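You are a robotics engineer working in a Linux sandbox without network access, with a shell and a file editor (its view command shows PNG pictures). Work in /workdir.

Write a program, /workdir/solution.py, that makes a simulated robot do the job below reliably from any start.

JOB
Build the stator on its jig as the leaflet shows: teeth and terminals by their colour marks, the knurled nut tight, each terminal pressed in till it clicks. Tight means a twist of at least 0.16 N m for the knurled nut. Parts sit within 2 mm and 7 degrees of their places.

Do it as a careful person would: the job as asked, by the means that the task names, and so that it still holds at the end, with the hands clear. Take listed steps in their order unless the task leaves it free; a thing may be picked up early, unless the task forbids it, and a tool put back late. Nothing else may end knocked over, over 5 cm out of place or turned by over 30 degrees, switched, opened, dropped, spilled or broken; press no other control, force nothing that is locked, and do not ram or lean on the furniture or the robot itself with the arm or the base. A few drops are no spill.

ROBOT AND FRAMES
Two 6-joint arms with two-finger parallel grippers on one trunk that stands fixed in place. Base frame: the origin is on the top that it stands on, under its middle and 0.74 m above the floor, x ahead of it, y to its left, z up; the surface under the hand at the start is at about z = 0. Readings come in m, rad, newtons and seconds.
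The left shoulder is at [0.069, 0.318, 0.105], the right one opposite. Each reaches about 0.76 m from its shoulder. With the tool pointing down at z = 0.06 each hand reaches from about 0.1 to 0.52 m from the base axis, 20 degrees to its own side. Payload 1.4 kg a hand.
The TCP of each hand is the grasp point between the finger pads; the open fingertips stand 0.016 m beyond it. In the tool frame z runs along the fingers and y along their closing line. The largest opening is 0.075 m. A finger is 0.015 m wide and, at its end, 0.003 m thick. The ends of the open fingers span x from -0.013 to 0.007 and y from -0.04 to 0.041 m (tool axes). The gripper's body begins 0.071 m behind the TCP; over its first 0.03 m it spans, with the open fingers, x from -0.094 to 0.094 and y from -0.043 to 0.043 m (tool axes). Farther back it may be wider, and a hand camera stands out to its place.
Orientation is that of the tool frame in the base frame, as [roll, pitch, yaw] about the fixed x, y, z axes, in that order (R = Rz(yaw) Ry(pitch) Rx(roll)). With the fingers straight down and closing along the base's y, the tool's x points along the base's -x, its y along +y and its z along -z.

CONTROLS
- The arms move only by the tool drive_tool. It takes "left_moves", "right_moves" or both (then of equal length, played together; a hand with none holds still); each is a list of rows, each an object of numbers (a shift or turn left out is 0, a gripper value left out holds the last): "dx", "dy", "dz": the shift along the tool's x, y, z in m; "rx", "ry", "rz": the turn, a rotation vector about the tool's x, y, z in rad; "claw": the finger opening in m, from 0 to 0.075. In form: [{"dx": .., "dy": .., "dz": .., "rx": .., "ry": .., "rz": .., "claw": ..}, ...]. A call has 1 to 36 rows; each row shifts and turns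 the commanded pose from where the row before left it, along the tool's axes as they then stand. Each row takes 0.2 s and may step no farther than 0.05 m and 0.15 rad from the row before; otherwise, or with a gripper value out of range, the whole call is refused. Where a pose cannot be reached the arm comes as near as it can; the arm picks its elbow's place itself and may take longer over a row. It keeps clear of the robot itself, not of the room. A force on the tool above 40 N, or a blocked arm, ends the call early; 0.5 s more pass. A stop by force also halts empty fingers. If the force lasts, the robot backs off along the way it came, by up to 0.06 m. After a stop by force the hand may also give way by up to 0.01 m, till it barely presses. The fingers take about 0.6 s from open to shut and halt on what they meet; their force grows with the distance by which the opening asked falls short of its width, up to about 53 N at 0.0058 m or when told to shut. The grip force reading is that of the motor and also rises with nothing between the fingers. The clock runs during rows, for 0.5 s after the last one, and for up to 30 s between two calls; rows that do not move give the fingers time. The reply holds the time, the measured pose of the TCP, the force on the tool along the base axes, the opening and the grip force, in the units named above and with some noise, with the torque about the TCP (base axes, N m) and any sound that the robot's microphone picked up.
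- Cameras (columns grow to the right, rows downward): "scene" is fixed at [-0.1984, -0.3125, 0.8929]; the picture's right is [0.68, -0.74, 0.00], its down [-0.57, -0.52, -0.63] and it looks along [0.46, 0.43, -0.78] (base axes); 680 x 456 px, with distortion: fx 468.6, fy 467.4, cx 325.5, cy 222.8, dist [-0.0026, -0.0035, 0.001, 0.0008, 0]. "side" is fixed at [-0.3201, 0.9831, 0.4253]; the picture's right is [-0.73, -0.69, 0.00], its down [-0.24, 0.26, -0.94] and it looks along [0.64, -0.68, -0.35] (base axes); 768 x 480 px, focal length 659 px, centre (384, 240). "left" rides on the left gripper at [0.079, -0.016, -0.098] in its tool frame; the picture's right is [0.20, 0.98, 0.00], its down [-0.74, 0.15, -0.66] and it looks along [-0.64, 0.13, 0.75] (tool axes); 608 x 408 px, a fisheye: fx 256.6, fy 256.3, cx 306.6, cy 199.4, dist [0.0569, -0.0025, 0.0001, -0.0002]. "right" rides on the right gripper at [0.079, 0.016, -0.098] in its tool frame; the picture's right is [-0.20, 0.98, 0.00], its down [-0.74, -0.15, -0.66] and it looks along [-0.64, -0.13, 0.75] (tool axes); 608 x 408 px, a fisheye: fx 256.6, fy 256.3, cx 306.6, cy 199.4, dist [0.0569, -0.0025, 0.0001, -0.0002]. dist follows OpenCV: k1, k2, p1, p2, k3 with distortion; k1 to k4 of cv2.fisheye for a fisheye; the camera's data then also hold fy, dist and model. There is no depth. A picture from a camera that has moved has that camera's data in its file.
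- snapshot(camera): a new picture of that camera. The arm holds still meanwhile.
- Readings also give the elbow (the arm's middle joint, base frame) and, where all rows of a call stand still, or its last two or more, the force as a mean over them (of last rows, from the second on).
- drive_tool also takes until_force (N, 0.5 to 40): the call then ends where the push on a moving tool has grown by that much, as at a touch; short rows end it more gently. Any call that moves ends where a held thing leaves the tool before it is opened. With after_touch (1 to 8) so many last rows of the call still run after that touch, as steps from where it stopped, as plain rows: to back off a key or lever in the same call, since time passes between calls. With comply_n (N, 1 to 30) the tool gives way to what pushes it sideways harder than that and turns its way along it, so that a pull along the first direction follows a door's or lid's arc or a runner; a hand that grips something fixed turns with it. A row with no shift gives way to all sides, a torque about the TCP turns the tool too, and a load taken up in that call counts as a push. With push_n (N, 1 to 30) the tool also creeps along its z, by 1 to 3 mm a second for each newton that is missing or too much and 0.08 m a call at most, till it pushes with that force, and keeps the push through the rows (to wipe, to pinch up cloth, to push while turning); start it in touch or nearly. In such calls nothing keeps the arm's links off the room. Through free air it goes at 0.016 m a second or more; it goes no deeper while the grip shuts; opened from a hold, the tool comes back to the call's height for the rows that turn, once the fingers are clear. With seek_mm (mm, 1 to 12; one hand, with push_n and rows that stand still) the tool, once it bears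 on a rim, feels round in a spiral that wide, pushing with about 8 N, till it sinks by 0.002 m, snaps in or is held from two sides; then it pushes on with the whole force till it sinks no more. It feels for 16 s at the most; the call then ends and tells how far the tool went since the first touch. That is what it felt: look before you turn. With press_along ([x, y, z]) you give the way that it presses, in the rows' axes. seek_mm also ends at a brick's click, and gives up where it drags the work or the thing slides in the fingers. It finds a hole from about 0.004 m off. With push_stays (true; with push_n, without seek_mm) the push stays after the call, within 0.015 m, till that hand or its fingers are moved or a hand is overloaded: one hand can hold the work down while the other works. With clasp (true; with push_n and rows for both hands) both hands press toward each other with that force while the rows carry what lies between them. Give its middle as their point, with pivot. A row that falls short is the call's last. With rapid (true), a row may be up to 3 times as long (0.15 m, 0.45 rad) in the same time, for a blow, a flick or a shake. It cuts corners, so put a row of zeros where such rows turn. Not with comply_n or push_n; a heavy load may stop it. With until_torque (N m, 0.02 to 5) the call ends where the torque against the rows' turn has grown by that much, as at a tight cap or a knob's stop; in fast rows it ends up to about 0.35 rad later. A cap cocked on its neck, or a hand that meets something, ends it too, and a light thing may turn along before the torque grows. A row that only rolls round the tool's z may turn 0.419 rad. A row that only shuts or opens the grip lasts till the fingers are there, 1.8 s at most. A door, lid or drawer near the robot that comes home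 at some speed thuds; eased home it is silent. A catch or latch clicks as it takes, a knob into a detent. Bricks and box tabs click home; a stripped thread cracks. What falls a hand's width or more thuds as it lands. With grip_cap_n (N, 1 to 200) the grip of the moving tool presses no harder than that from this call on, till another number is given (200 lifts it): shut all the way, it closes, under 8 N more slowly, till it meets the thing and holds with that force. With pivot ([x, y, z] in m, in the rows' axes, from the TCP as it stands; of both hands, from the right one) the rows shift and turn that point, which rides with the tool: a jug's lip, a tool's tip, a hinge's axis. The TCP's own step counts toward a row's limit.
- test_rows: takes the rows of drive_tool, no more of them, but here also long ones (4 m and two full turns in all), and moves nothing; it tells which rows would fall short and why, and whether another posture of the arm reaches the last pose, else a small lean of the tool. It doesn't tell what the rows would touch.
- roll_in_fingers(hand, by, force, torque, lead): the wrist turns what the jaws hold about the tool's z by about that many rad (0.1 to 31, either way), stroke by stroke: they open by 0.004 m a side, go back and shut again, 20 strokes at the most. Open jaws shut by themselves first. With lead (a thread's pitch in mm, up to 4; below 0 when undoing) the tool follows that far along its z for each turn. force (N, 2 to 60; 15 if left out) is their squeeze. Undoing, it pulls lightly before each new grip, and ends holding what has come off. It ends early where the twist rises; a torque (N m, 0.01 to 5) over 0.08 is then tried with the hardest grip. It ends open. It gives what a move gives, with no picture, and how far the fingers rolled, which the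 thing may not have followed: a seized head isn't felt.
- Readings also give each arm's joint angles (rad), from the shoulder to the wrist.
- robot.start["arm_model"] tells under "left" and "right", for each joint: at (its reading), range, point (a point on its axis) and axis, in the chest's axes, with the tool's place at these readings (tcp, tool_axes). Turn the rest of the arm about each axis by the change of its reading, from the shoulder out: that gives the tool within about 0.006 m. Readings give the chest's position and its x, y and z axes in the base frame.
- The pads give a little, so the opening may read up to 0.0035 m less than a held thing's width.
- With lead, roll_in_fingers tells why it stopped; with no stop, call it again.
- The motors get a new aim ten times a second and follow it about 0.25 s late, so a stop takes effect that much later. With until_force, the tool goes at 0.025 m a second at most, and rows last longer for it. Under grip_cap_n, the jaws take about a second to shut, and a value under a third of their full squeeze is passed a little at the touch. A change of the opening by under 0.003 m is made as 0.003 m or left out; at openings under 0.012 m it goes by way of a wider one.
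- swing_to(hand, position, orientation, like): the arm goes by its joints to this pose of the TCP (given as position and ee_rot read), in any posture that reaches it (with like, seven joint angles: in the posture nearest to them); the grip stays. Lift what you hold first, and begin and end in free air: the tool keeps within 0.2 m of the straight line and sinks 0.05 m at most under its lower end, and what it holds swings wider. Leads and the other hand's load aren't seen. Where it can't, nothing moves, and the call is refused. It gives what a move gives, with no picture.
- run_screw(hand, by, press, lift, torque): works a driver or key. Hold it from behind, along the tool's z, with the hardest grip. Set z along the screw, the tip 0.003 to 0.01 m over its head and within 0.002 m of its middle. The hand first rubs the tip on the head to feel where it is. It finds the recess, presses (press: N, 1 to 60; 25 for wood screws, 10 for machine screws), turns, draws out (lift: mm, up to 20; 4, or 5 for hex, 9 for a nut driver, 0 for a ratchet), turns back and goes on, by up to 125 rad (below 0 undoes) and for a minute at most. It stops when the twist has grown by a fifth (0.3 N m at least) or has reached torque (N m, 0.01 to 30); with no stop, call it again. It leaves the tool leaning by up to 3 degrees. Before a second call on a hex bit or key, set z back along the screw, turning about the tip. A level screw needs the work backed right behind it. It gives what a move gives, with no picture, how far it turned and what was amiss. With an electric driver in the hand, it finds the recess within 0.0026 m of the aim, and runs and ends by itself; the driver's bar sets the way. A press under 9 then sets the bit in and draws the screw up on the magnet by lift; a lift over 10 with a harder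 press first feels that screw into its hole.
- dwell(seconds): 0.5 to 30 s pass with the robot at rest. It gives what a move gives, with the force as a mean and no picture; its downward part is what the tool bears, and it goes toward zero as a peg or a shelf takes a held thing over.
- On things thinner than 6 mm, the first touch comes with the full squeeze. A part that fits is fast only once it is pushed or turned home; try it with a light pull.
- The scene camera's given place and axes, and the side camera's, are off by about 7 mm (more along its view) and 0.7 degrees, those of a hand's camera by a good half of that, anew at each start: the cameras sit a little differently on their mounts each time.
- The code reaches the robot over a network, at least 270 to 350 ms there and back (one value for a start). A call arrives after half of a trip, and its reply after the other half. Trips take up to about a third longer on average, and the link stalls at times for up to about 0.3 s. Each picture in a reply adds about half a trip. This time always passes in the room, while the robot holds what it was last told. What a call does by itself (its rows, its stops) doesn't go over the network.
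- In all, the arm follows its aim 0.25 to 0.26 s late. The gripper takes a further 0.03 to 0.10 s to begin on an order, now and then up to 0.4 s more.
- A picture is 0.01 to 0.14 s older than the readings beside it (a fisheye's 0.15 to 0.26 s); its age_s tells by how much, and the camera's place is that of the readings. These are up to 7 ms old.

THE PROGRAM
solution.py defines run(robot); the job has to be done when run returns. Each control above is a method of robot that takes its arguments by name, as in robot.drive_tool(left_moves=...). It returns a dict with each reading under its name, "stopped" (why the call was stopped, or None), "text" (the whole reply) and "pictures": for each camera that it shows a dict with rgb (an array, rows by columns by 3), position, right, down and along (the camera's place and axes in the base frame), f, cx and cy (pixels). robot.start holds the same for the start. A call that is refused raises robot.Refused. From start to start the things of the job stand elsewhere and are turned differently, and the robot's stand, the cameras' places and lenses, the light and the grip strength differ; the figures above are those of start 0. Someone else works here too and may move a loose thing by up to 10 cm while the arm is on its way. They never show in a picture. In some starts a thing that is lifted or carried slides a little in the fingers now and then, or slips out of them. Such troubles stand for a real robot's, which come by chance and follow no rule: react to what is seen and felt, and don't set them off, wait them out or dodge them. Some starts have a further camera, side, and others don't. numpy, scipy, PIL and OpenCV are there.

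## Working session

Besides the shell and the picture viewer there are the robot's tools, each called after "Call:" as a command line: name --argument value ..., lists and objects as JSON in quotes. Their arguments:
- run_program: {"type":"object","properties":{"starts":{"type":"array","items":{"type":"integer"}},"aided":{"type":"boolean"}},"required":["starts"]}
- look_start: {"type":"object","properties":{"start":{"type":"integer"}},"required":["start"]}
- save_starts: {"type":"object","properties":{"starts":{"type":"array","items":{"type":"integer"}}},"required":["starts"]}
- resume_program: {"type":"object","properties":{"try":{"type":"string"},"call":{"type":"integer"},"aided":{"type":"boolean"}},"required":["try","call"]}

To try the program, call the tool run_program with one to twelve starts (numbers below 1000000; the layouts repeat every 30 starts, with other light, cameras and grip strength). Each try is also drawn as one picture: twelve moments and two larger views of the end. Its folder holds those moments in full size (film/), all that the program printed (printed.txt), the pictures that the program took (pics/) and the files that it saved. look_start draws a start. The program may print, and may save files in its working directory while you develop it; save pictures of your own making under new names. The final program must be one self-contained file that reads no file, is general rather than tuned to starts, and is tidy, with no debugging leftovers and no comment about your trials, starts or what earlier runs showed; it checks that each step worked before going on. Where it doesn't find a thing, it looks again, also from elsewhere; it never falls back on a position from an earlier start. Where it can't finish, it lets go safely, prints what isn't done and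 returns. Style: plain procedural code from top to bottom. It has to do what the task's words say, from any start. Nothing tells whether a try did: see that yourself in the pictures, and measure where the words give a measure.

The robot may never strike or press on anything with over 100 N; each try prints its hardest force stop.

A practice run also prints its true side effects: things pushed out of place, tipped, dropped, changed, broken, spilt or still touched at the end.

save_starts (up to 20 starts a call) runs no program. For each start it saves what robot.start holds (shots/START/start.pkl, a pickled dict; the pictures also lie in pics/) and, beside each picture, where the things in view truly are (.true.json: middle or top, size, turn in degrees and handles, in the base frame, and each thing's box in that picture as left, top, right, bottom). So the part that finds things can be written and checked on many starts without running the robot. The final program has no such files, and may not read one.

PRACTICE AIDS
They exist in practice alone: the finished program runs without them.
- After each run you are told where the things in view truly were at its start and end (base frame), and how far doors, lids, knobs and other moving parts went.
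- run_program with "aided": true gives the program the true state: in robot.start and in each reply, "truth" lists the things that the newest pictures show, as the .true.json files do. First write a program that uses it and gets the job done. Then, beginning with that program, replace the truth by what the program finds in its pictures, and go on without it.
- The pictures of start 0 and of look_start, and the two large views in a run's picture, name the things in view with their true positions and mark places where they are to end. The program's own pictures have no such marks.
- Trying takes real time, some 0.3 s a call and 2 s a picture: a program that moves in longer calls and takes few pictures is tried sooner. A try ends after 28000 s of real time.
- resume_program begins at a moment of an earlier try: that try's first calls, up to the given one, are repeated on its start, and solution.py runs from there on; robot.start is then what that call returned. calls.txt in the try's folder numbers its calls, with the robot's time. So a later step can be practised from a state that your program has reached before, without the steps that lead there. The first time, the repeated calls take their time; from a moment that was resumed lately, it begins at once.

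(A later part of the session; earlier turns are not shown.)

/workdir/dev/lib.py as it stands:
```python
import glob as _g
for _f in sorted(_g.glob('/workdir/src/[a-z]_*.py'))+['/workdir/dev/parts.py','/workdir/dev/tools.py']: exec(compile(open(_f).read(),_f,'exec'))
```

```bash
cd /workdir && ls src dev | head -100 && wc -l src/* && cat src/j_building.py
```

```text
dev:
base.py
cam.py
collect.py
data.py
dots.py
e1.py
e10.py
e11.py
e12.py
e13.py
e14.py
e15.py
e16.py
e17.py
e18.py
e2.py
e3.py
e4.py
e5.py
e6.py
e7.py
e8.py
e9.py
edit.py
fake.py
fit.py
k.py
lib.py
main.py
main_nudge.py
main_probe.py
parts.py
plain.py
redo.py
resume.json
showlog.py
spy.py
tools.py
unused.py

src:
a_geometry.py
b_models.py
c_vision.py
d_calibration.py
e_finding.py
f_motion.py
g_survey.py
h_planning.py
i_handling.py
j_building.py
k_nut.py
l_job.py
   124 src/a_geometry.py
   123 src/b_models.py
   188 src/c_vision.py
   142 src/d_calibration.py
   336 src/e_finding.py
   357 src/f_motion.py
    78 src/g_survey.py
   253 src/h_planning.py
   231 src/i_handling.py
   195 src/j_building.py
   156 src/k_nut.py
   139 src/l_job.py
  2322 total
# ---------------------------------------------------------------- building in

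BOARD_PLACE = shift(z=0.0767)
NUT_SEAT = shift(z=0.0153)    # on the board
PITCH, THREAD = 1.25 * MM, 7.5 * MM
BESIDE_SOCKET = shift(-0.03, 0, 0.02)
PLAY = 2.5 * MM    # the farthest that the mandrel and the board can stand off the jig's axis


def in_hand(hand, view):
    return [(ARM[hand]['holds']['model'], view['tool'] @ ARM[hand]['grip'])] if ARM[hand]['holds'] else []


def locate(hand, view, goal):
    """A goal as this picture shows it, going by the jig's marks."""
    seen, support = fit(MARK_SPOTS, JIG['pose'], [view], [0.002, 0.002, 0.002, 0.006, 0.006, 0.008], goal, built_in() + in_hand(hand, view))
    dbg('locate', support, mm(inv(goal) @ seen @ inv(JIG['pose']) @ goal))
    return seen @ inv(JIG['pose']) @ goal if support > 0.15 else goal


def work_in(robot, hand, goal, rim, lean, aside):
    """Bring the held thing down to its goal: leaning, so that one edge dips in first, then sideways, and then upright.
    rim: the height at which it meets its counterpart. aside: where it begins. Gives how high it stays above the goal."""
    def height():
        return (inv(goal) @ held(hand))[2, 3]

    grip, lean = ARM[hand]['grip'], twist([0, 0, 0, -lean[1], lean[0], 0])
    home_in(robot, hand, goal @ shift(*aside, rim + 0.005) @ lean @ inv(grip), speed=0.03, point=grip[:3, 3])
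    for along in (0.0, 0.004, 0.008):
        carry(robot, hand, goal @ shift(*aside - along * unit(aside), rim - 0.0035) @ lean, speed=0.015, touching=True)
        dbg('   rim', mm(inv(goal @ shift(z=rim)) @ held(hand)), ARM[hand]['reply'][hand + '_ft_force'])
        if height() < rim - 0.0018:
            break
    else:
        return rim
    for z in np.linspace(rim, -0.0035, 2 + int(rim / 0.012))[1:]:
        carry(robot, hand, goal @ shift(z=z), speed=0.02, touching=True)
        dbg('   at', round(z * 1e3, 1), mm(inv(goal) @ held(hand)), ARM[hand]['reply'][hand + '_ft_force'])
        if height() > max(z + 0.006, 0.003):
            break
    return height()


def fit_tooth(robot, hand, goal):
    beside = [(inv(goal) @ pose)[1, 3] for _, pose in built_in() if norm(pose[:3, 3] - goal[:3, 3]) < 0.025]
    for attempt in range(6):
        view = look(robot, hand)
        if not regard_load(hand, view, 0.5) and not attempt:
            return False
        seen = locate(hand, view, goal)
        if not attempt:
            carry(robot, hand, seen @ shift(0.02, 0, 0.015), seen @ shift(0.004, 0, 0.015), speed=0.04)
        toward = np.array([1.0, (-1 if sum(beside) > 0.01 else 1) * (-1) ** (attempt // 2) * (0.5 if len(beside) > 1 else 0.85)])
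        if work_in(robot, hand, seen, 0.0086, 0.06 * toward, -toward * MM) < 0.0035:
            return True
        carry(robot, hand, shift(z=0.005) @ held(hand), seen @ shift(0.002, 0, 0.015), speed=0.03)
    return False


def fit_round(robot, hand, goal, rim, lean, aside, find=locate, seated=0.0035):
    """Slide a round part into or over its counterpart; aside is below 0 for one that goes inside."""
    for attempt in range(6):
        view = look(robot, hand)
        regard_load(hand, view)
        seen = find(hand, view, goal)
        if not attempt:
            home_in(robot, hand, seen @ shift(z=rim + 0.018) @ inv(ARM[hand]['grip']), 2 * MM, point=ARM[hand]['grip'][:3, 3])
            view = look(robot, hand)
            regard_load(hand, view)
            seen = find(hand, view, goal)
        toward = (rz(attempt * 2.4) @ inv(goal) @ foot(hand))[:2, 3]
        if work_in(robot, hand, seen, rim, -lean * unit(toward), -aside * unit(toward)) < seated:
            return True
        carry(robot, hand, shift(z=0.005) @ held(hand), seen @ shift(z=rim + 0.008), speed=0.03)
    return False


def part_named(name):
    return next(t for t in THINGS if t['name'] == name)


def fit_sleeve(robot, hand, goal):
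    return fit_round(robot, hand, goal, 0.0396, 0.025, 1 * MM)


def fit_mandrel(robot, hand, goal):
    return fit_round(robot, hand, goal, 0.0396, 0.035, -1 * MM)


def fit_board(robot, hand, goal):
    return fit_round(robot, hand, goal, 0.013, 0.04, 0.5 * MM)


def regard_board(hand, view, unsure_height=0.0003):
    """Measure the board against the jig's marks. Gives its place and its pose as this picture shows them."""
    board, home = part_named('board'), JIG['pose'] @ BOARD_PLACE
    place = locate(hand, view, home)
    turned = place @ inv(home) @ board['pose'] @ rz(around(72))
    guess = turned[(agreement(board['model'], turned, [view])[0] + 0.03 * np.eye(72)[0]).argmax()]
    others = [(model, place @ inv(home) @ pose) for model, pose in built_in(board)] + in_hand(hand, view)
    seen, support = fit(board['model'], guess, [view], [0.0015, 0.0015, unsure_height, 0.001, 0.001, 0.04], guess, others)
    dbg('board', support, mm(inv(place) @ seen), truths())
    if support < 0.15:
        return place, place @ inv(home) @ board['pose']
    off = inv(place) @ seen
    moved = home @ shift(*off[:2, 3].clip(-PLAY, PLAY)) @ rz(untwist(off)[5]) @ inv(board['pose'])
    for thing in THINGS:
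        if thing['fitted'] and thing['kind'] in ('board', 'nut', 'terminal'):
            thing['pose'] = moved @ thing['pose']
    return place, seen


def locate_on_board(hand, view, goal):
    """A goal on the stud or in a socket, as this picture shows the board."""
    board = regard_board(hand, view, 0.002)[1]
    return shift(*(board @ spot_on_board(ARM[hand]['holds']) - goal)[:3, 3]) @ goal


def spot_on_board(thing):
    return NUT_SEAT @ shift(z=THREAD) if thing['kind'] == 'nut' else SOCKETS[thing['colour']] @ shift(z=0.0035)


def fit_nut(robot, hand, goal):
    """Stirring the nut round lets it drop over the stud, should it only be standing on its end."""
    if not fit_round(robot, hand, goal, 0.0035, 0.04, 0.5 * MM, locate_on_board, 1.5 * MM):
        return False
    pose = shift(z=-0.004) @ held(hand)
    carry(robot, hand, *shift(*0.0025 * rz(around(8))[:, :3, 0].T) @ pose, pose, speed=0.015, touching=True)
    dbg('   stirred', mm(inv(shift(z=0.004) @ pose) @ held(hand)), ARM[hand]['reply'][hand + '_ft_force'])
    return True


def press_home(robot, hand, seat):
    """Lower the held terminal till it meets something, and press it till it clicks. False if it doesn't."""
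    def height():
        return (inv(seat) @ held(hand))[2, 3]

    grip = ARM[hand]['grip']
    home_in(robot, hand, seat @ shift(z=0.017) @ inv(grip), speed=0.03, point=grip[:3, 3])
    SOUNDS.clear()
    for z in np.arange(0.011, -0.012, -0.003):
        carry(robot, hand, seat @ shift(z=z), speed=0.02, touching=True)
        dbg('   at', z, mm(inv(seat) @ held(hand)), ARM[hand]['reply'][hand + '_ft_force'], SOUNDS[-1])
        if height() > z + 0.006:
            break
    for push in (5, 10, 15, 20, 25):
        if any('snap' in sound for sound in SOUNDS) or ARM[hand]['barred']:
            break
        carry(robot, hand, seat @ shift(z=height() - 2 * MM), speed=0.02, touching=True, push=push)
        dbg('   press', push, mm(inv(seat) @ held(hand)), ARM[hand]['reply'][hand + '_ft_force'], SOUNDS[-1])
    barred = ARM[hand]['barred']
    carry(robot, hand, seat @ shift(z=height()), speed=0.02, touching=True)
    clicked = any('snap' in sound for sound in SOUNDS)
    if barred and not clicked:
        raise Mishap(f"the robot doesn't let the {hand} hand press there")
    return clicked


def fit_terminal(robot, hand, goal):
    """The held terminal is looked at beside its socket, which has the same colour."""
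    for aside in np.array([[0, 0], [1, 0], [-1, 0], [0, 0.8], [0, -0.8]]) * 1.8 * MM:
        view = look(robot, hand)
        regard_load(hand, view, 0.0)
        seen = locate_on_board(hand, view, goal)
        carry(robot, hand, seen @ BESIDE_SOCKET, seen @ shift(z=0.02), speed=0.04)
        seen = locate_on_board(hand, look(robot, hand), goal) @ shift(*aside)
        dbg('over socket', truths((ARM[hand]['holds']['name'], 'board')))
        if press_home(robot, hand, seen):
            return True
        carry(robot, hand, seen @ shift(z=0.02), seen @ BESIDE_SOCKET, speed=0.03)
    return False


def looks_seated(hand, view, thing):
    """Whether a picture shows a built-in part in its place, or shows too little of that place to tell."""
    if thing['kind'] in ('board', 'nut', 'terminal'):
        seen = regard_board(hand, view)[1] @ inv(part_named('board')['pose']) @ thing['pose']
    else:
        seen = locate(hand, view, thing['pose'])
    others = [(model, seen @ inv(thing['pose']) @ pose) for model, pose in built_in(thing)]
    pose, support = fit(thing['model'], seen, [view], [0.001, 0.001, 0.002, 0.02, 0.02, 0.02], seen, others)
    (share,), (shown,) = agreement(thing['model'], pose[None], [view])
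    off = untwist(inv(seen) @ pose)
    dbg('SITS', thing['name'], support, share, shown, mm(inv(seen) @ pose), truth_near(thing))
    return shown < 60 or (support > 0.15 and share > 0.25 and norm(off[:3]) < 0.0045 and norm(off[3:5]) < 0.08)


def sits_well(robot, hand, thing):
    """Look whether a part that has just been let go stands in its place; in doubt, again from higher up."""
    if looks_seated(hand, look(robot, hand), thing):
        return True
    rise(robot, hand)
    return looks_seated(hand, look(robot, hand), thing)
```

```bash
cd /workdir && cat src/k_nut.py src/l_job.py
```

```text
# ---------------------------------------------------------------- tightening the nut

STROKE = 1.7    # how far the hand turns to either side
NUT_OPENING = 0.04
NUT_HOLD = pinch(shift(z=0.0204)[None], [8], 0.0105, 0.0292)[0]['tool']


def round_nut(hand, seat, angle):
    """The tool's pose at the nut, turned clockwise by this angle from its middle position."""
    return shift(*seat[:3, 3]) @ rz(np.arctan2(*(inv(foot(hand)) @ seat)[[1, 0], 3]) - angle) @ NUT_HOLD


def board_error():
    """How far the board lies from its place, and how far it is turned."""
    off = untwist(inv(JIG['pose'] @ BOARD_PLACE) @ part_named('board')['pose'])
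    return norm(off[:2]), off[5]


def swivel(robot, hand, angle, **options):
    """Turn the hand about the nut to this angle."""
    arm = ARM[hand]
    angles = np.linspace(arm['swivel'], angle, 2 + int(abs(angle - arm['swivel']) / 0.12))[1:]
    arm['swivel'] = angle
    return drive(robot, hand, joints_for(hand, round_nut(hand, arm['seat'], angles)), **options)


def hover_over_nut(robot, hand, angle):
    """Bring the open hand over the nut and measure the board."""
    go_to(robot, hand, shift(z=HOVER) @ round_nut(hand, part_named('board')['pose'] @ NUT_SEAT, angle), NUT_OPENING)
    ARM[hand].update(seat=regard_board(hand, look(robot, hand), 0.001)[1] @ NUT_SEAT, swivel=angle)


def grip_nut(robot, hand, angle):
    """Take the nut with the hand at this angle. Gives how high it stands over its seat."""
    arm, nut = ARM[hand], part_named('nut')
    if angle == arm['swivel']:
        glide(robot, hand, round_nut(hand, arm['seat'], angle), speed=0.04)
    else:
        swivel(robot, hand, angle)
    view = look(robot, hand)
    seat = regard_board(hand, view)[1] @ NUT_SEAT
    over = inv(part_named('board')['pose'] @ NUT_SEAT) @ nut['pose']
    seen, support = fit(nut['model'], seat @ shift(z=over[2, 3]), [view], [0.0005, 0.0005, 0.002, 0, 0, 0])
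    dbg('nut', support, mm(inv(seat) @ seen))
    if support < 0.15 and nut['turned'] < 2 * np.pi:
        lose(nut)
        raise Mishap('the nut is not on its stud')
    height = (inv(seat) @ seen)[2, 3]
    nut['pose'], arm['seat'] = part_named('board')['pose'] @ NUT_SEAT @ shift(z=height), seen @ shift(z=-height)
    home_in(robot, hand, round_nut(hand, arm['seat'], angle), 1.2 * MM)
    set_opening(robot, hand, 0.0)
    arm.update(holds=nut, grip=inv(here(hand)) @ arm['seat'] @ shift(z=height))
    return height


def release_nut(robot, hand):
    drive(robot, hand, ARM[hand]['aim'][None], touching=True)
    drive(robot, hand, ARM[hand]['joints'][None], touching=True)
    ARM[hand]['holds'] = None
    set_opening(robot, hand, NUT_OPENING)


def turned_since(angle):
    """How far the board has gone clockwise since it had this turn."""
    return np.angle(np.exp(1j * (angle - board_error()[1])))


def run_down(robot, hand):
    """Screw the nut down to just short of its seat, and take it anew. A push keeps the loose mandrel from turning along."""
    nut, before = part_named('nut'), board_error()[1]
    for _ in range(24):
        height = grip_nut(robot, hand, -STROKE)
        to_go = max(THREAD / PITCH * 2 * np.pi - 0.4 - nut['turned'], (height - 1.5 * MM) / PITCH * 2 * np.pi)
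        if to_go < 0.01 or (turned_since(before) > 0.15 and height < 1.5 * MM):
            return
        before, stroke = board_error()[1], min(to_go, 2 * STROKE)
        swivel(robot, hand, stroke - STROKE, touching=True, push=15.0)
        nut['turned'] += stroke
        release_nut(robot, hand)
    raise Mishap("the nut doesn't run down")


def draw_up(robot, hand):
    """Turn the gripped nut on under a firm push, till the mandrel's friction on the jig has given way and the board has followed
    for a good while. That takes 0.0085 N m for each newton that the mandrel bears. False if the stroke ends first."""
    arm, before = ARM[hand], board_error()[1]
    for angle in np.linspace(-STROKE, STROKE, 4)[1:]:
        reply = swivel(robot, hand, angle, touching=True, push=31.0)
        regard_board(hand, look(robot, hand))
        dbg('   draw', angle, reply[hand + '_ft_force'], reply[hand + '_moment'][2], mm(inv(round_nut(hand, arm['seat'], angle)) @ here(hand)))
        tight = 0.8 < turned_since(before) % (2 * np.pi) < 4.0 and reply[hand + '_ft_force'][2] > 18
        if tight:
            break
    slid = min(0.0, (here(hand) - round_nut(hand, arm['seat'], angle))[2, 3] + 0.005)    # the pads slide down the nut under the push
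    arm['seat'] = shift(z=slid) @ arm['seat']
    arm['aim'] = joints_for(hand, round_nut(hand, arm['seat'], angle))
    return tight


def board_is_true(within):
    """Whether no socket of the board is farther than this from its place."""
    aside, turned = board_error()
    return aside + 0.035 * abs(turned) < within


def true_board(robot, hand):
    """With the tight nut in the fingers, turn and shift the board to its place, easing the mandrel's weight off the jig. Then let go."""
    arm = ARM[hand]
    drive(robot, hand, arm['aim'][None], touching=True)
    swivel(robot, hand, np.clip(arm['swivel'] + board_error()[1], -STROKE, STROKE), touching=True)
    for _ in range(6):
        place, seen = regard_board(hand, look(robot, hand))
        if board_is_true(0.7 * MM) or abs(board_error()[1]) > 0.15:
            break
        off = untwist(inv(seen) @ place) * [1, 1, 0, 0, 0, 1]
        glide(robot, hand, seen @ twist(off) @ inv(seen) @ tool_pose(hand, arm['aim']), speed=0.02, touching=True, push=-2.0)
    release_nut(robot, hand)
    rise(robot, hand)


def nut_hand():
    return 'left' if JIG['pose'][1, 3] > 0 else 'right'


def tighten_nut(robot):
    hand, nut = nut_hand(), part_named('nut')
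    hover_over_nut(robot, hand, -STROKE)
    run_down(robot, hand)
    checkpoint('run down')
    nut['tight'] = draw_up(robot, hand)
    if not nut['tight']:
        raise Mishap('the nut is not tight yet')
    true_board(robot, hand)
    checkpoint('tight')


def align_board(robot, within):
    """Look at the board from over the nut, the fingers between the terminals, and set it true by the nut till it is."""
    hand = nut_hand()
    for attempt in range(5):
        if attempt:
            grip_nut(robot, hand, ARM[hand]['swivel'])
            true_board(robot, hand)
        angles = np.linspace(-1.0, 1.0, 21) - board_error()[1] / 2
        postures = joints_for(hand, round_nut(hand, part_named('board')['pose'] @ NUT_SEAT, angles))
        terminals = [t for t in THINGS if t['fitted'] and t['kind'] == 'terminal']
        gaps = clearance(hand, postures, NUT_OPENING, terminals).clip(max=0.004) - 0.001 * np.abs(angles - angles[10])
        hover_over_nut(robot, hand, angles[np.nanargmax(gaps)])
        dbg('ALIGN', board_error(), np.nanmax(gaps))
        if board_is_true(within + 0.15 * MM * attempt):
            return True
    return False




# ---------------------------------------------------------------- the job

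TROUBLES = (Mishap, ValueError, IndexError)
ORDER = ('red tooth', 'yellow tooth', 'blue tooth', 'sleeve', 'mandrel', 'board', 'nut', 'blue terminal', 'yellow terminal', 'red terminal')


def loose(name):
    return [t for t in THINGS if t['name'] == name and not t['fitted']]


def goals_for(thing):
    """The poses in which a thing may end, the way from them to where building in begins, and the step that does it."""
    jig, board, kind = JIG['pose'], part_named('board')['pose'], thing['kind']
    if kind == 'tooth':
        pockets = jig @ rz(POCKET_ANGLES[MARK_COLOURS == thing['colour']]) @ shift(0.039, 0, 0.0154)
        return [goal for goal in pockets if all(norm(pose - goal) > 0.01 for _, pose in built_in())], shift(0.025, 0, 0.025), fit_tooth
    if kind == 'sleeve':
        return jig @ rz(np.pi / 2 + around(2)) @ shift(z=0.024), shift(z=0.064), fit_sleeve
    if kind == 'mandrel':
        return jig @ rz(around(12)) @ shift(z=0.024), shift(z=0.064), fit_mandrel
    if kind == 'board':
        return [jig @ BOARD_PLACE], shift(z=0.042), fit_board
    if kind == 'nut':
        return board @ spot_on_board(thing) @ rz(around(12)), shift(z=0.025), fit_nut
    return board @ spot_on_board(thing) @ rz(around(24)), BESIDE_SOCKET, fit_terminal


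def find_out(robot, name):
    """Look for what is needed to be known about the loose things of this name. Gives those that have been seen."""
    if any(t['pose'] is None and t['near'] is not None for t in THINGS) or all(t['pose'] is None for t in loose(name)):
        search(robot)
    things = [t for t in loose(name) if t['pose'] is not None]
    if not things:
        raise Mishap(f'no {name} is to be seen')
    if not any(is_upright(t['pose']) for t in things):
        for thing in things:
            if not thing['sure']:
                study(robot, thing)
    return things


def bring(robot, name):
    """Build in one thing of this name; or move it to where it can be taken better, or another out of its way."""
    things = find_out(robot, name)
    thing, step = plan(things, *goals_for(things[0])[:2])
    if is_cornered(thing, step): dbg('CORNERED', thing['name'], step and step['cost'])
    if is_cornered(thing, step) and nudge(robot, thing):
        return
    if step is None:
        lose(thing)
        raise Mishap(f"there is no way to take the {thing['name']}")
    hand, goal = step['hand'], step['target']
    dbg('PLAN', hand, thing['name'], middle(thing).round(3), 'up' if is_upright(thing['pose']) else 'lying', int(step['grip'][1]), round(step['cost'], 1), 'FINAL' if step['final'] else goal[:3, 3].round(3))
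    pick(robot, step)
    if not step['final']:
        put_down(robot, hand, goal)
        return
    _, lead_in, build_in = goals_for(thing)
    go_to(robot, hand, goal @ lead_in @ inv(ARM[hand]['grip']))
    if not build_in(robot, hand, goal):
        thing['sure'] = False
        raise Mishap(f"the {name} doesn't go in")
    let_go(robot, hand)
    if thing['kind'] in ('nut', 'terminal'):
        goal = part_named('board')['pose'] @ spot_on_board(thing)
    thing.update(pose=goal, fitted=True, turned=0.0)
    if not sits_well(robot, hand, thing):
        lose(thing)
        raise Mishap(f"the {name} doesn't sit in its place")
    checkpoint('fitted ' + name)


def free_hands(robot):
    """After a mishap: lift the hands, and set down what they hold."""
    for hand, arm in ARM.items():
        if arm['holds'] and arm['holds']['fitted']:
            release_nut(robot, hand)
        if here(hand)[2, 3] < OVER_ALL:
            rise(robot, hand)
        if arm['holds']:
            set_aside(robot, hand)


def not_done():
    """The steps that are still open, in their order."""
    nut = part_named('nut')
    steps = [name for name in ORDER for _ in loose(name)]
    if not (nut['fitted'] and nut['tight']):
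        steps.insert(sum(name in ORDER[:7] for name in steps), 'tightening')
    return steps + ['setting the board true'] * (not part_named('board')['trued'])


def build(robot):
    """Work through the leaflet's steps, planning anew after each mishap."""
    upset, setbacks = False, 0
    while (steps := not_done()) and setbacks < 35:
        try:
            if upset:
                free_hands(robot)
            if steps[0] in ORDER:
                bring(robot, steps[0])
            elif steps[0] == 'tightening':
                tighten_nut(robot)
                align_board(robot, 1.5 * MM)
            else:
                part_named('board')['trued'] = align_board(robot, 1.0 * MM)
            upset = False
        except TROUBLES as trouble:
            print(trouble)
            dbg('MISHAP', trouble if isinstance(trouble, Mishap) else __import__('traceback').format_exc())
            upset = True
        setbacks = 0 if len(not_done()) < len(steps) else setbacks + 1


def stand_back(robot):
    """Leave nothing in the hands, and take them clear of the work."""
    for _ in range(2):
        try:
            free_hands(robot)
            break
        except TROUBLES as trouble:
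            print(trouble)
    for hand, arm in ARM.items():
        if arm['holds']:
            let_go(robot, hand)
        park(robot, hand)


def run(robot):
    try:
        survey(robot)
    except TROUBLES as trouble:
        print(f'Nothing has been built: {trouble}.')
        return
    build(robot)
    stand_back(robot)
    print(f"Not done: {', '.join(not_done())}." if not_done() else 'The stator is built.')
```

```bash
cd /workdir && cat dev/showlog.py sl.py && grep -n "" runs/049_start108/debug.txt | sed -n '/blue terminal/,$p' | head -60 | cut -c1-260
```

```text
exec(open('/workdir/dev/lib.py').read())
exec(open('/workdir/dev/spy.py').read().replace("open('debug.txt','w',buffering=1)","sys.stdout"))
class SPY: n=0; last={}
def load_log(run):
    import glob
    run=glob.glob('/workdir/runs/'+run+'*')[0] if not run.startswith('/') else run
    return {e['n']:e for e in pickle.load(open(run+'/log.pkl','rb'))}
def view_of(e):
    restore(e['state']); h=e['h']; v=make_view(h,e['pic'],read_joints(e['r'],h),e['r'][h+'_grip_width']); ARM[h]['joints']=v['joints']; return v
def overlay(v,scale=1.0,items=None):
    im=cv2.resize(np.clip(v['image'][...,::-1],0,255).astype(np.uint8),None,fx=scale,fy=scale,interpolation=cv2.INTER_CUBIC)
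    h=v['hand']
    if items is None:
        items=[(t['model'],v['tool']@ARM[h]['grip'] if t is ARM[h]['holds'] else t['pose']) for t in THINGS if t['pose'] is not None]
    for model,pose in items:
        P=outline(model,(inv(pose)@v['camera'])[:3,3])[0]
        for p in pixels(v,apply(pose,P)):
            x,y=np.round((p+0.5)*scale-0.5).astype(int)
            if 0<=x<im.shape[1] and 0<=y<im.shape[0]: im[y,x]=(0,255,0)
    return im
def sheet(ims,cols,name='v/a.png'):
    while len(ims)%cols: ims.append(ims[0]*0)
    cv2.imwrite(name,np.vstack([np.hstack(ims[i:i+cols]) for i in range(0,len(ims),cols)]))
# sl.py run n n n [-c crop] [-p plain]
exec(open('/workdir/dev/showlog.py').read())
a=[x for x in sys.argv[1:] if not x.startswith('-')]; L=load_log(a[0]); ims=[]
for n in a[1:]:
    v=view_of(L[int(n)]); it=[] if '-p' in sys.argv else None
    im=overlay(v,2.0,it)[130:600,330:890] if '-c' in sys.argv else overlay(v,1.0,it)[:330]
    im=np.ascontiguousarray(im); cv2.putText(im,n,(5,15),0,0.5,(255,255,255)); ims.append(im)
sheet(ims,min(len(ims),2))
666:[750] inspect blue terminal 0.635 0.973 (-0.4 -3.0 1.8 | -1.1 0.0 -0.0) 
667:[751]    travel right 1.0 (4.1 0.4 2.2 | 0.2 0.5 -0.1) [ 4. 12.  2. -4. -1.  4.]
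668:[752] rivals [0.57 0.5 ] [0.92 0.92]
669:[752] inspect blue terminal 0.571 0.919 (-1.5 -0.3 -0.5 | 0.2 0.1 -0.0) 
670:[752] votes [[0.64, 0.58], [0.58, 0.45]]
671:[752] PLAN right blue terminal [ 0.33  -0.4    0.009] lying 0 1.3 FINAL
672:[753]   call test_rows right {} t None F None w None {'every row is in reach': ''}
673:[754]   call test_rows right {} t None F None w None {'every row is in reach': ''}
674:[755]    anchored right (-0.4 -0.1 0.1 | -0.0 -0.0 0.1)
675:[756]    travel right 1.0 (1.1 0.0 0.5 | 0.2 0.2 0.2) [ 2.  1.  3. -3.  5.  5.]
676:[757] inspect blue terminal 0.634 0.958 (0.6 2.9 0.8 | 0.6 0.1 -0.0) 
677:[758]    home [ 0.2 -0.5 -0.1]
678:[759]    home [-0.5  0.1  1.3]
679:[760] down 0.0 [-0.0007  0.0002  0.0009] [-1.0, 0.1, 0.8]
680:[761] down 0.003 [-0.0004  0.0012 -0.0008] [-0.9, -0.8, 2.0]
681:[762] down 0.006 [-0.0004  0.0012 -0.0011] [-4.6, 1.6, 7.8]
682:[764] inspect blue terminal 0.322 0.881 (-0.4 0.2 1.0 | 0.3 0.1 -0.0) 
683:[764] grip off (1.4 -1.7 -0.3 | 0.4 0.0 0.1)
684:[765] shut 0.01 0.012 50.9
685:[767] load 0 [0.48 0.55] [0.74 0.74] (-0.0 -0.1 0.2 | 0.0 0.0 -0.0)
686:[768]    travel right 1.0 (0.6 0.3 -4.7 | 0.3 -0.0 0.1) [ 5. -8.  3.  5.  0.  4.]
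687:[769] load 0 [0.57 0.63] [0.76 0.76] (0.0 0.0 0.0 | -0.0 0.0 0.0)
688:[769] locate 0.505 (1.3 -1.4 2.8 | -0.1 -0.0 0.1)
689:[769] board 0.522 (0.1 1.0 0.5 | 0.0 0.0 0.2) 
690:[771] locate 0.087 (2.6 0.0 0.5 | 0.0 -0.1 -0.1)
691:[771] board 0.483 (1.8 -1.1 3.9 | -0.0 0.0 0.7) 
692:[771] over socket 
693:[772]    home [ 0.2 -0.3 -3.4]
694:[773]    home [ 0.2 -0.3  0.5]
695:[774]    at 0.011 (-0.1 0.4 9.1 | 0.1 -0.0 0.0) [0.4, 0.5, 0.0] 
696:[775]    at 0.008 (0.3 0.4 8.1 | 0.1 -0.1 0.0) [-0.3, -0.7, 1.2] 
697:[776]    at 0.005 (0.7 1.1 7.0 | 0.5 -0.5 -0.1) [-0.1, 2.2, 1.7] 
698:[777]    at 0.002 (0.4 -0.1 2.7 | 0.0 -0.6 0.1) [-0.3, 1.1, 1.2] 
699:[778]    at -0.001 (0.9 0.5 1.7 | 0.3 -0.5 -0.0) [-0.3, 1.1, 1.7] 
700:[779]    at -0.004 (1.6 0.7 1.4 | 0.6 -0.9 -0.0) [-1.3, -0.2, 3.1] 
701:[780]    at -0.007 (1.9 0.5 1.4 | 0.9 -1.2 -0.1) [-0.4, -0.8, 3.8] 
702:[781]    press 5 (0.7 1.1 -0.2 | 0.3 -0.4 0.0) [0.2, 0.8, 3.9] 
703:[782]    press 10 (0.0 1.9 -2.9 | 0.7 -0.0 0.3) [-0.4, 1.9, 11.1] 
704:[783]   call drive_tool right {} t 1438.0 F [-1.6, 1.9, 17.1] w 0.01 {'heard': 'snap'}
705:[783]    press 15 (-0.8 1.3 -5.3 | 0.3 0.3 0.4) [-1.6, 1.9, 17.1] snap
706:[789] locate 0.165 (1.7 -2.1 4.3 | -0.1 -0.1 -0.1)
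707:[789] board 0.442 (0.9 0.0 0.0 | -0.0 -0.0 -127.4) 
708:[789] SITS blue terminal 0.233 0.033 967.19 (-2.5 -0.4 -2.6 | 0.1 -1.1 -0.0) 
709:[791] locate 0.388 (1.3 -2.0 4.8 | -0.1 -0.1 -0.1)
710:[791] board 0.414 (0.8 0.4 -0.1 | 0.0 -0.0 -127.7) 
711:[791] SITS blue terminal 0.178 0.017 265.272 (-1.3 -0.1 -1.3 | 0.0 -0.8 0.0) 
712:[791] MISHAP the blue terminal doesn't sit in its place
713:[792]    travel right 4.3 (0.7 -1.3 -0.3 | 0.2 -0.1 -0.1) [-2. -2.  5.  1.  1. -1.]
714:[793]    travel left 10.0 (-0.0 1.6 2.1 | -0.0 0.3 0.0) [-3.  5. -7.  2. -2. -3.]
715:[795]    travel left 2.5 (-1.1 -1.0 -1.2 | -0.1 0.1 0.2) [ 3. -1. -5.  6. -0. -1.]
716:[797]    travel left 2.5 (-1.1 1.0 1.9 | -0.1 -0.0 0.0) [ 0.  3. -4. -0.  0. -4.]
717:[799]    travel left 10.0 (1.2 -1.8 1.4 | 0.1 0.3 -0.3) [4. 5. 0. 0. 0. 5.]
718:[800]    travel right 2.0 (-0.9 -0.2 -0.8 | 0.3 -0.2 0.1) [-0. -7.  5. -0. -2.  1.]
719:[801] search [('blue terminal', False, np.float64(0.97))]
720:[802]    travel right 2.0 (-1.8 0.6 2.1 | 0.0 0.1 -0.1) [ 2.  3. -0. -3. -1.  2.]
721:[803]    travel left 2.1 (-0.0 0.6 -1.3 | 0.5 -0.2 0.2) [ 8. -4.  2. -0.  5.  5.]
722:[805]    travel left 1.9 (-0.4 -0.9 -0.1 | 0.4 0.5 -0.1) [ 6.  5. -4.  5. -2.  5.]
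723:[807]    travel left 3.8 (1.6 0.9 0.1 | -0.3 -0.0 0.1) [ 6. -1.  6.  2.  3.  3.]
724:[809]    travel left 10.0 (-2.7 0.1 -0.9 | 0.3 -0.2 -0.2) [ 2.  6. -9.  5. -3.  4.]
725:[811]    travel left 3.9 (2.8 0.1 -0.1 | -0.1 -0.3 -0.0) [ 3. -9.  1.  5. -2.  5.]
```

```bash
cd /workdir && cat src/b_models.py src/c_vision.py
```

```text
# ---------------------------------------------------------------- shapes of the things (in mm)

RED, YELLOW, BLUE, COPPER, BRASS, GREEN, STEEL, DARK, METAL, PAPER, BACKGROUND = range(11)
COLOUR_NAMES = ('red', 'yellow', 'blue')
TINT = np.array([[170, 42, 38], [195, 155, 35], [38, 78, 165], [115, 58, 28], [135, 95, 35],
                 [30, 100, 52], [90, 90, 90], [42, 42, 42], [125, 125, 125], [220, 220, 220], [140, 140, 140]], float)


def box(x0, x1, half_y, z0, z1):
    return grid([x0, x1], [-half_y, half_y], [z0, z1])


def lathe(profile, x=0.0, y=0.0, sides=40):
    """The corners of a round body from (radius, height) pairs."""
    return np.array([[x + r * np.cos(a), y + r * np.sin(a), z] for r, z in profile for a in around(sides) + np.pi / sides])


def rod(radius, z0, z1, x=0.0, y=0.0, sides=32):
    return lathe([(radius, z0), (radius, z1)], x, y, sides)


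def ring(profile, sides):
    corners = lathe(profile, sides=sides).reshape(len(profile), sides, 3)
    return [np.r_[corners[:, i - 1], corners[:, i]] for i in range(sides)]


def shape(solids, step=1.5 * MM):
    """Convex solids (corners, material) as planes, with sample points on their edges and faces."""
    planes, edges, owner, skin = [], [], [], []
    rng = np.random.default_rng(0)
    for index, (corners, material) in enumerate(solids):
        hull = ConvexHull(np.array(corners, float) * MM)
        normals = hull.equations[:, :3]
        planes.append(np.unique(hull.equations.round(6), axis=0))
        for k, simplex in enumerate(hull.simplices):
            for j, other in enumerate(hull.neighbors[k]):
                if other > k and normals[k] @ normals[other] < 0.99999:
                    a, b = hull.points[np.delete(simplex, j)]
                    count = max(1, int(norm(b - a) / step + 0.5))
                    edges += [(a + (b - a) * (i + 0.5) / count, (b - a) / count, normals[k], normals[other]) for i in range(count)]
                    owner += [index] * count
            a, b, c = hull.points[simplex]
            count = int(norm(np.cross(b - a, c - a)) / 2 / (2.5 * step) ** 2 + rng.random())
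            skin += [(*(w @ hull.points[simplex]), *normals[k], material) for w in rng.dirichlet([1, 1, 1], count)]
    most = max(map(len, planes))
    skin = np.array(skin)
    return dict(planes=np.array([np.resize(p, (most, 4)) for p in planes]), edges=np.array(edges), owner=np.array(owner),
                material=np.array([m for _, m in solids] + [BACKGROUND]), corners=[np.array(c, float) * MM for c, _ in solids],
                skin=skin[:, :3], normals=skin[:, 3:6], paint=skin[:, 6].astype(int), patch=(2.5 * step) ** 2)


def first_hit(model, eye, rays):
    """Which solid each ray meets first (-1: none), and after how many ray lengths."""
    planes = model['planes']
    slope = (rays @ planes[..., :3].reshape(-1, 3).T).reshape(len(rays), *planes.shape[:2])
    t = -(planes[..., 3] + planes[..., :3] @ eye) / np.where(np.abs(slope) < 1e-12, 1e-12, slope)
    enter, leave = np.where(slope < 0, t, 0).max(2), np.where(slope >= 0, t, np.inf).min(2)
    enter = np.where(enter < leave, enter, np.inf)
    return np.where(np.isfinite(enter.min(1)), enter.argmin(1), -1), enter.min(1)



SIGHT_LINES = unit(grid(*[np.arange(-2, 3)] * 3)[np.abs(grid(*[np.arange(-2, 3)] * 3)).max(1) == 2])


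def part(solids, step=1.5 * MM, count=260):
    """A shape with a few points on its outside, and how much of each shows along every line of sight."""
    model = shape(solids, step)
    planes, lifted = model['planes'], model['skin'] + 0.2 * MM * model['normals']
    bare = np.nonzero((np.einsum('spk,nk->nsp', planes[..., :3], lifted) + planes[..., 3]).max(2).min(1) > 0)[0]
    bare = np.random.default_rng(0).permutation(bare)
    share = np.minimum(1, count / 3 / np.bincount(model['paint'][bare]).clip(1))[model['paint'][bare]]
    chosen = np.random.default_rng(1).random(len(bare)) < share
    bare, area = bare[chosen], model['patch'] / share[chosen]
    dots, normals = model['skin'][bare], model['normals'][bare]
    shows = []
    for line in SIGHT_LINES:
        alike = [model['material'][first_hit(model, line, dots + 1.2 * MM * aside - line)[0]] == model['paint'][bare]
                 for aside in np.linalg.svd(line[None])[2][[1, 2, 1, 2]] * [[1], [1], [-1], [-1]]]
        shows.append(area * np.maximum(normals @ line, 0) * (first_hit(model, line, dots - line)[1] > 0.9995) * np.mean(alike, 0) ** 3)
    corners = np.concatenate(model['corners'])
    extremes = corners[np.unique((corners @ SIGHT_LINES.T).argmax(0))]
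    return dict(model, dots=dots, paint=model['paint'][bare], shows=np.array(shows, np.float32), hull=extremes,
                outer=np.r_[extremes, dots[::2]], middle=(corners.min(0) + corners.max(0)) / 2)


def tooth(colour):
    """A wound tooth, its foot at the origin and its back toward x."""
    back = [(np.sqrt(51.74 ** 2 - y * y) - 39, y, z) for y in np.linspace(-12.75, 12.75, 7) for z in (8.6, 48.2)]
    coil = [(x, side * (1.7 + 4 * np.cos(a)), z + up * 4 * np.sin(a))
            for x in (-4.4, 4.45) for side in (1, -1) for z, up in ((52, 1), (5.3, -1)) for a in (0, 0.5, 1, 1.57)]
    return part([(box(-8.7, -6.4, 7.3, 8.6, 48.2), STEEL), (np.r_[back, grid([6.45], [-11.6, 11.6], [8.6, 48.2])], STEEL),
                 (box(-6.4, -4.4, 7.1, 0, 60.5), colour), (box(4.45, 6.45, 7.2, 0, 60.5), colour),
                 (box(0.75, 4.45, 7.2, 58.7, 60.5), colour), (coil, COPPER)])


def sleeve():
    handles = [np.r_[box(58 * s, 84 * s, 7, 8, 28), box(58 * s, 84 * s, 5, 6, 30), box(58 * s, 86 * s, 5, 8, 28)] for s in (1, -1)]
    return part([(c, METAL) for c in ring([(52.7, 0), (59, 0), (59, 29), (58, 30), (52.7, 30)], 36)] + [(c, DARK) for c in handles], 3 * MM)


def mandrel():
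    model = part([(lathe([(26.3, 0), (29.3, 3), (29.3, 50.5), (28.3, 51.5)]), STEEL),
                  (lathe([(11.4, 51.5), (11.4, 63.5), (10.4, 64.5)], sides=24), METAL), (rod(3.5, 64.5, 82, sides=12), METAL)], 2 * MM)
    return dict(model, middle=np.array([0, 0, 0.026]))


SOCKETS = {colour: rz(np.radians(angle)) @ shift(0.035) for colour, angle in ((RED, 180), (YELLOW, -60), (BLUE, 60))}


def board():
    sockets = [(rod(6.75, 2, 11.5, *T[:2, 3] / MM, 20), colour) for colour, T in SOCKETS.items()]
    return part([(rod(46.7, 0, 2, sides=48), GREEN), (rod(18.1, 2, 15.3), DARK)] + sockets)


def nut():
    return part([(lathe([(13.4, 4.5), (14.6, 5.7), (14.6, 19.2), (13.4, 20.4)], sides=32), BRASS), (rod(11.2, 0, 4.5), STEEL)])


def terminal(colour):
    """A terminal, the tip of its long pin at the origin."""
    return part([(lathe([(5.85, 8), (5.85, 29), (4.85, 30)], sides=20), colour),
                 (lathe([(1.6, 0), (2.4, 0.8), (2.4, 8)], sides=12), BRASS), (rod(2.1, 30, 34.6, sides=12), BRASS)], 0.8 * MM)
# ---------------------------------------------------------------- pictures

LENS = {}
ERROR = {hand: np.zeros(17) for hand in SIDE}    # joint offsets, camera mount, shift and lean of the arm's foot
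WHITE = {hand: np.ones(3, np.float32) for hand in SIDE}


def project(X):
    r = np.hypot(X[..., 0], X[..., 1]) + 1e-12
    angle = np.arctan2(r, X[..., 2])
    k, a2 = LENS['dist'], angle * angle
    scale = angle * (1 + a2 * (k[0] + a2 * (k[1] + a2 * (k[2] + a2 * k[3])))) / r
    return np.stack([LENS['f'] * X[..., 0] * scale + LENS['cx'], LENS['fy'] * X[..., 1] * scale + LENS['cy']], -1)


def unproject(uv):
    x, y = (uv[..., 0] - LENS['cx']) / LENS['f'], (uv[..., 1] - LENS['cy']) / LENS['fy']
    k, bent = LENS['dist'], np.hypot(x, y) + 1e-12
    angle = bent
    for _ in range(8):
        a2 = angle * angle
        angle = bent / (1 + a2 * (k[0] + a2 * (k[1] + a2 * (k[2] + a2 * k[3]))))
    return np.stack([x / bent * np.sin(angle), y / bent * np.sin(angle), np.cos(angle)], -1)


def mount(hand, error=None):
    """The hand camera in the tool frame."""
    s = SIDE[hand]
    T = shift(0.0787, -0.0162 * s, -0.0979)
    axes = np.array([[0.2027 * s, 0.9792, 0], [-0.739, 0.153 * s, -0.656], [-0.6425, 0.133 * s, 0.7545]])
    T[:3, :3] = Rotation.from_matrix(axes.T).as_matrix()
    return T @ twist((ERROR[hand] if error is None else error)[6:12])


def foot_error(hand, error):
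    return foot(hand) @ twist([*error[12:17], 0]) @ inv(foot(hand))


def tool_pose(hand, q, error=None):
    """Where the tool truly is at these joint readings."""
    error = ERROR[hand] if error is None else error
    return foot_error(hand, error) @ forward(hand, q + error[:6])


def joints_for(hand, T):
    """The joint readings at which the tool truly has this pose."""
    return inverse(hand, inv(foot_error(hand, ERROR[hand])) @ T) - ERROR[hand][:6]


def pixels(view, points):
    return project(apply(inv(view['camera']), points))


def sample(image, uv, how=cv2.INTER_LINEAR):
    flat = np.resize(uv.reshape(-1, 2).astype(np.float32), (uv.size // 2048 + 1, 1024, 2))
    values = cv2.remap(image, flat, None, how, borderMode=cv2.BORDER_CONSTANT)
    return values.reshape(-1, *image.shape[2:])[:uv.size // 2].reshape(uv.shape[:-1] + image.shape[2:])


# ---------------------------------------------------------------- fitting a shape to the edges in pictures

def edge_channels():
    """For each pair of materials, the colour direction in which their border shows; zero where only brightness tells."""
    chroma = TINT - TINT.mean(1, keepdims=True)
    W = chroma[:, None] - chroma[None]
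    off_copper = unit(np.cross([1, 1, 1], TINT[COPPER]))
    for a in (RED, YELLOW):
        for b in (COPPER, BRASS):
            W[a, b] = off_copper * np.sign(off_copper @ W[a, b])
            W[b, a] = -W[a, b]
    W[YELLOW, BRASS], W[BRASS, YELLOW] = TINT[YELLOW] - TINT[BRASS], TINT[BRASS] - TINT[YELLOW]
    W[DARK, METAL], W[DARK, BACKGROUND], W[METAL, DARK] = -1, -1, 1
    return unit(W)


CHANNEL = edge_channels()
PIXEL_STEP = 0.25


def outline(model, eye):
    """The visible borders of a shape: points, outward directions, lengths and the materials on both sides."""
    points, along, left, right = model['edges'].transpose(1, 0, 2)
    rays = points - eye
    rim = ((rays * left).sum(1) < 0) != ((rays * right).sum(1) < 0)
    points, along, rays = points[rim], along[rim], rays[rim]
    out = np.cross(along, unit(rays))
    length = norm(out, axis=1)
    out = unit(out) * np.sign((out * (left + right)[rim]).sum(1))[:, None]
    nudge = out * norm(rays, axis=1)[:, None]
    inside, outside = first_hit(model, eye, rays - 0.0002 * nudge)[0], first_hit(model, eye, rays + 0.0016 * nudge)[0]
    inner, outer = model['material'][inside], model['material'][outside]
    keep = (inside == model['owner'][rim]) & (inner != outer)
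    return points[keep], out[keep], length[keep], inner[keep], outer[keep]


def edge_profiles(model, pose, view, spread, pivot, others, slip=0.0):
    """Edge strength across each visible border, and how the border moves with a change of pose about the pivot."""
    to_camera = inv(view['camera']) @ pose
    points, out, length, inner, outer = outline(model, inv(to_camera)[:3, 3])
    X = apply(to_camera, points)
    uv = project(X)
    seen = sample(view['open'], uv) > 0.99
    for other, place in others:
        T = inv(place) @ view['camera']
        seen[seen] = first_hit(other, T[:3, 3], (X[seen] + 0.5 * MM * out[seen] @ to_camera[:3, :3].T) @ T[:3, :3].T)[1] > 0.995
    if seen.sum() < 8:
        return None
    X, uv, out, length = X[seen], uv[seen], out[seen] @ to_camera[:3, :3].T, length[seen]
    across = unit(project(X + 1e-4 * out) - uv)
    pull = np.stack([((project(X + 1e-5 * e) - uv) * across).sum(1) / 1e-5 for e in np.eye(3)], 1)
    frame = inv(view['camera']) @ pivot
    pull, arm = pull @ frame[:3, :3], (X - frame[:3, 3]) @ frame[:3, :3]
    J = np.c_[pull, np.cross(arm, pull)]
    reach = np.ceil(np.clip(2.5 * norm(J * spread, axis=1).max(), 3, 40))
    offsets = np.arange(-reach - 1, reach + 1.01, PIXEL_STEP)
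    colour = sample(view['image'], (uv + slip)[:, None] + offsets[:, None] * across[:, None], cv2.INTER_CUBIC)
    change, channel = colour[:, :-8] - colour[:, 8:], CHANNEL[inner[seen], outer[seen]]
    strength = np.where(channel.any(1)[:, None], np.maximum(np.einsum('nsk,nk->ns', change, channel), 0), np.abs(change.mean(2)))
    weight = np.minimum(length * LENS['f'] / norm(X, axis=1), 4.0)
    return dict(J=J, strength=strength, offsets=offsets[4:-4], weight=weight, uv=uv, across=across)


def edge_score(p, moves, blur, most):
    """The edge strength under the borders, for each of several moves of them (in pixels, across each border)."""
    every = slice(None, None, 1 + len(p['J']) // most)
    soft = cv2.GaussianBlur(np.tanh(p['strength'][every] / 25).astype(np.float32), (25, 1), blur / PIXEL_STEP)
    index = np.clip((moves[0] @ moves[1][every].T - p['offsets'][0]) / PIXEL_STEP + 0.5, 0, soft.shape[1] - 1)
    return soft[np.arange(len(soft)), index.astype(int)] @ p['weight'][every] * every.step


def coarse_step(profiles, spread, room):
    """The change of pose that lays the borders on the strongest edges, by a narrowing random search."""
    rng = np.random.default_rng(0)
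    best, size = np.zeros((1, 6)), 1.2
    for blur in (1.5, 1.0, 0.6, 0.4):
        tries = np.r_[best, best[rng.integers(len(best), size=500)] + size * rng.standard_normal((500, 6))]
        score = -0.004 * ((tries + room) ** 2).sum(1) * sum(p['weight'].sum() for p in profiles)
        score += sum(edge_score(p, (tries * spread, p['J']), blur, 500 // len(profiles)) for p in profiles)
        best, size = tries[np.argsort(-score)[:12]], size * 0.4
    return best[0] * spread


def best_slip(p):
    """The small shift in the picture that makes up for that camera's own error."""
    tries = grid(*[np.arange(-2.5, 2.6, 0.5)] * 2)
    return tries[(edge_score(p, (tries, p['across']), 0.6, 200) - 0.004 * p['weight'].sum() * (tries ** 2).sum(1)).argmax()]


def nearest_edges(p, width):
    """For each border point, the offset of the best edge near it and the trust in that edge."""
    strength, rows = p['strength'], np.arange(len(p['J']))
    peak = (strength[:, 1:-1] >= strength[:, :-2]) & (strength[:, 1:-1] > strength[:, 2:])
    i = (strength[:, 1:-1] * peak * np.exp(-0.5 * (p['offsets'][1:-1] / width) ** 2)).argmax(1) + 1
    a, b, c = strength[rows, i - 1], strength[rows, i], strength[rows, i + 1]
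    offset = p['offsets'][i] + PIXEL_STEP * np.clip(0.5 * (a - c) / np.minimum(a - 2 * b + c, -1e-6), -1, 1)
    return offset, np.clip((b * peak[rows, i - 1] - 4) / 16, 0, 1) / (1 + (offset / (0.6 * width)) ** 2)


def fit(model, pose, views, spread, pivot=None, others=(), search=2):
    """Fit a pose to the pictures. spread: how unsure it is along and about the pivot's axes.
    Gives the pose and the share of its borders that lie on an edge."""
    pivot = shift(*apply(pose, model['skin']).mean(0)) if pivot is None else pivot
    spread, total, slips = np.array(spread, float) + 1e-7, np.zeros(6), np.zeros((len(views), 2))
    stiffness = 1e9 if len(views) == 1 else 2.0
    for stage in ['search'] * search + ['slip'] * (len(views) > 1) + [1.2, 0.8]:
        place = pivot @ twist(total) @ inv(pivot) @ pose
        unsure = spread * (0.4 if total.any() else 1.0) * (stage == 'search')
        profiles = [edge_profiles(model, place, v, unsure, pivot @ shift(*total[:3]), others, slip) for v, slip in zip(views, slips)]
        profiles, seen = [p for p in profiles if p], [i for i, p in enumerate(profiles) if p]
        if not profiles:
            return pose, 0.0
        if stage == 'search':
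            total = total + coarse_step(profiles, unsure, total / spread)
        elif stage == 'slip':
            slips[seen] = [best_slip(p) for p in profiles]
        else:
            found = [nearest_edges(p, stage) for p in profiles]
            firm, now = np.r_[1 / spread ** 2, np.full(2 * len(seen), stiffness)], np.r_[total, slips[seen].ravel()]
            A = np.c_[np.concatenate([p['J'] for p in profiles]), block_diag(*[p['across'] for p in profiles])]
            offset, trust, weight = np.concatenate([(*f, p['weight']) for f, p in zip(found, profiles)], axis=1)
            step = np.zeros(len(now))
            for _ in range(3):
                w = trust * weight / (1 + ((offset - A @ step) / stage) ** 2)
                step = np.linalg.solve(A.T @ (A * w[:, None]) + np.diag(firm), A.T @ (w * offset) - firm * now)
            total, slips[seen] = (now + step)[:6], (now + step)[6:].reshape(-1, 2)
    return pivot @ twist(total) @ inv(pivot) @ pose, trust @ weight / weight.sum()
```

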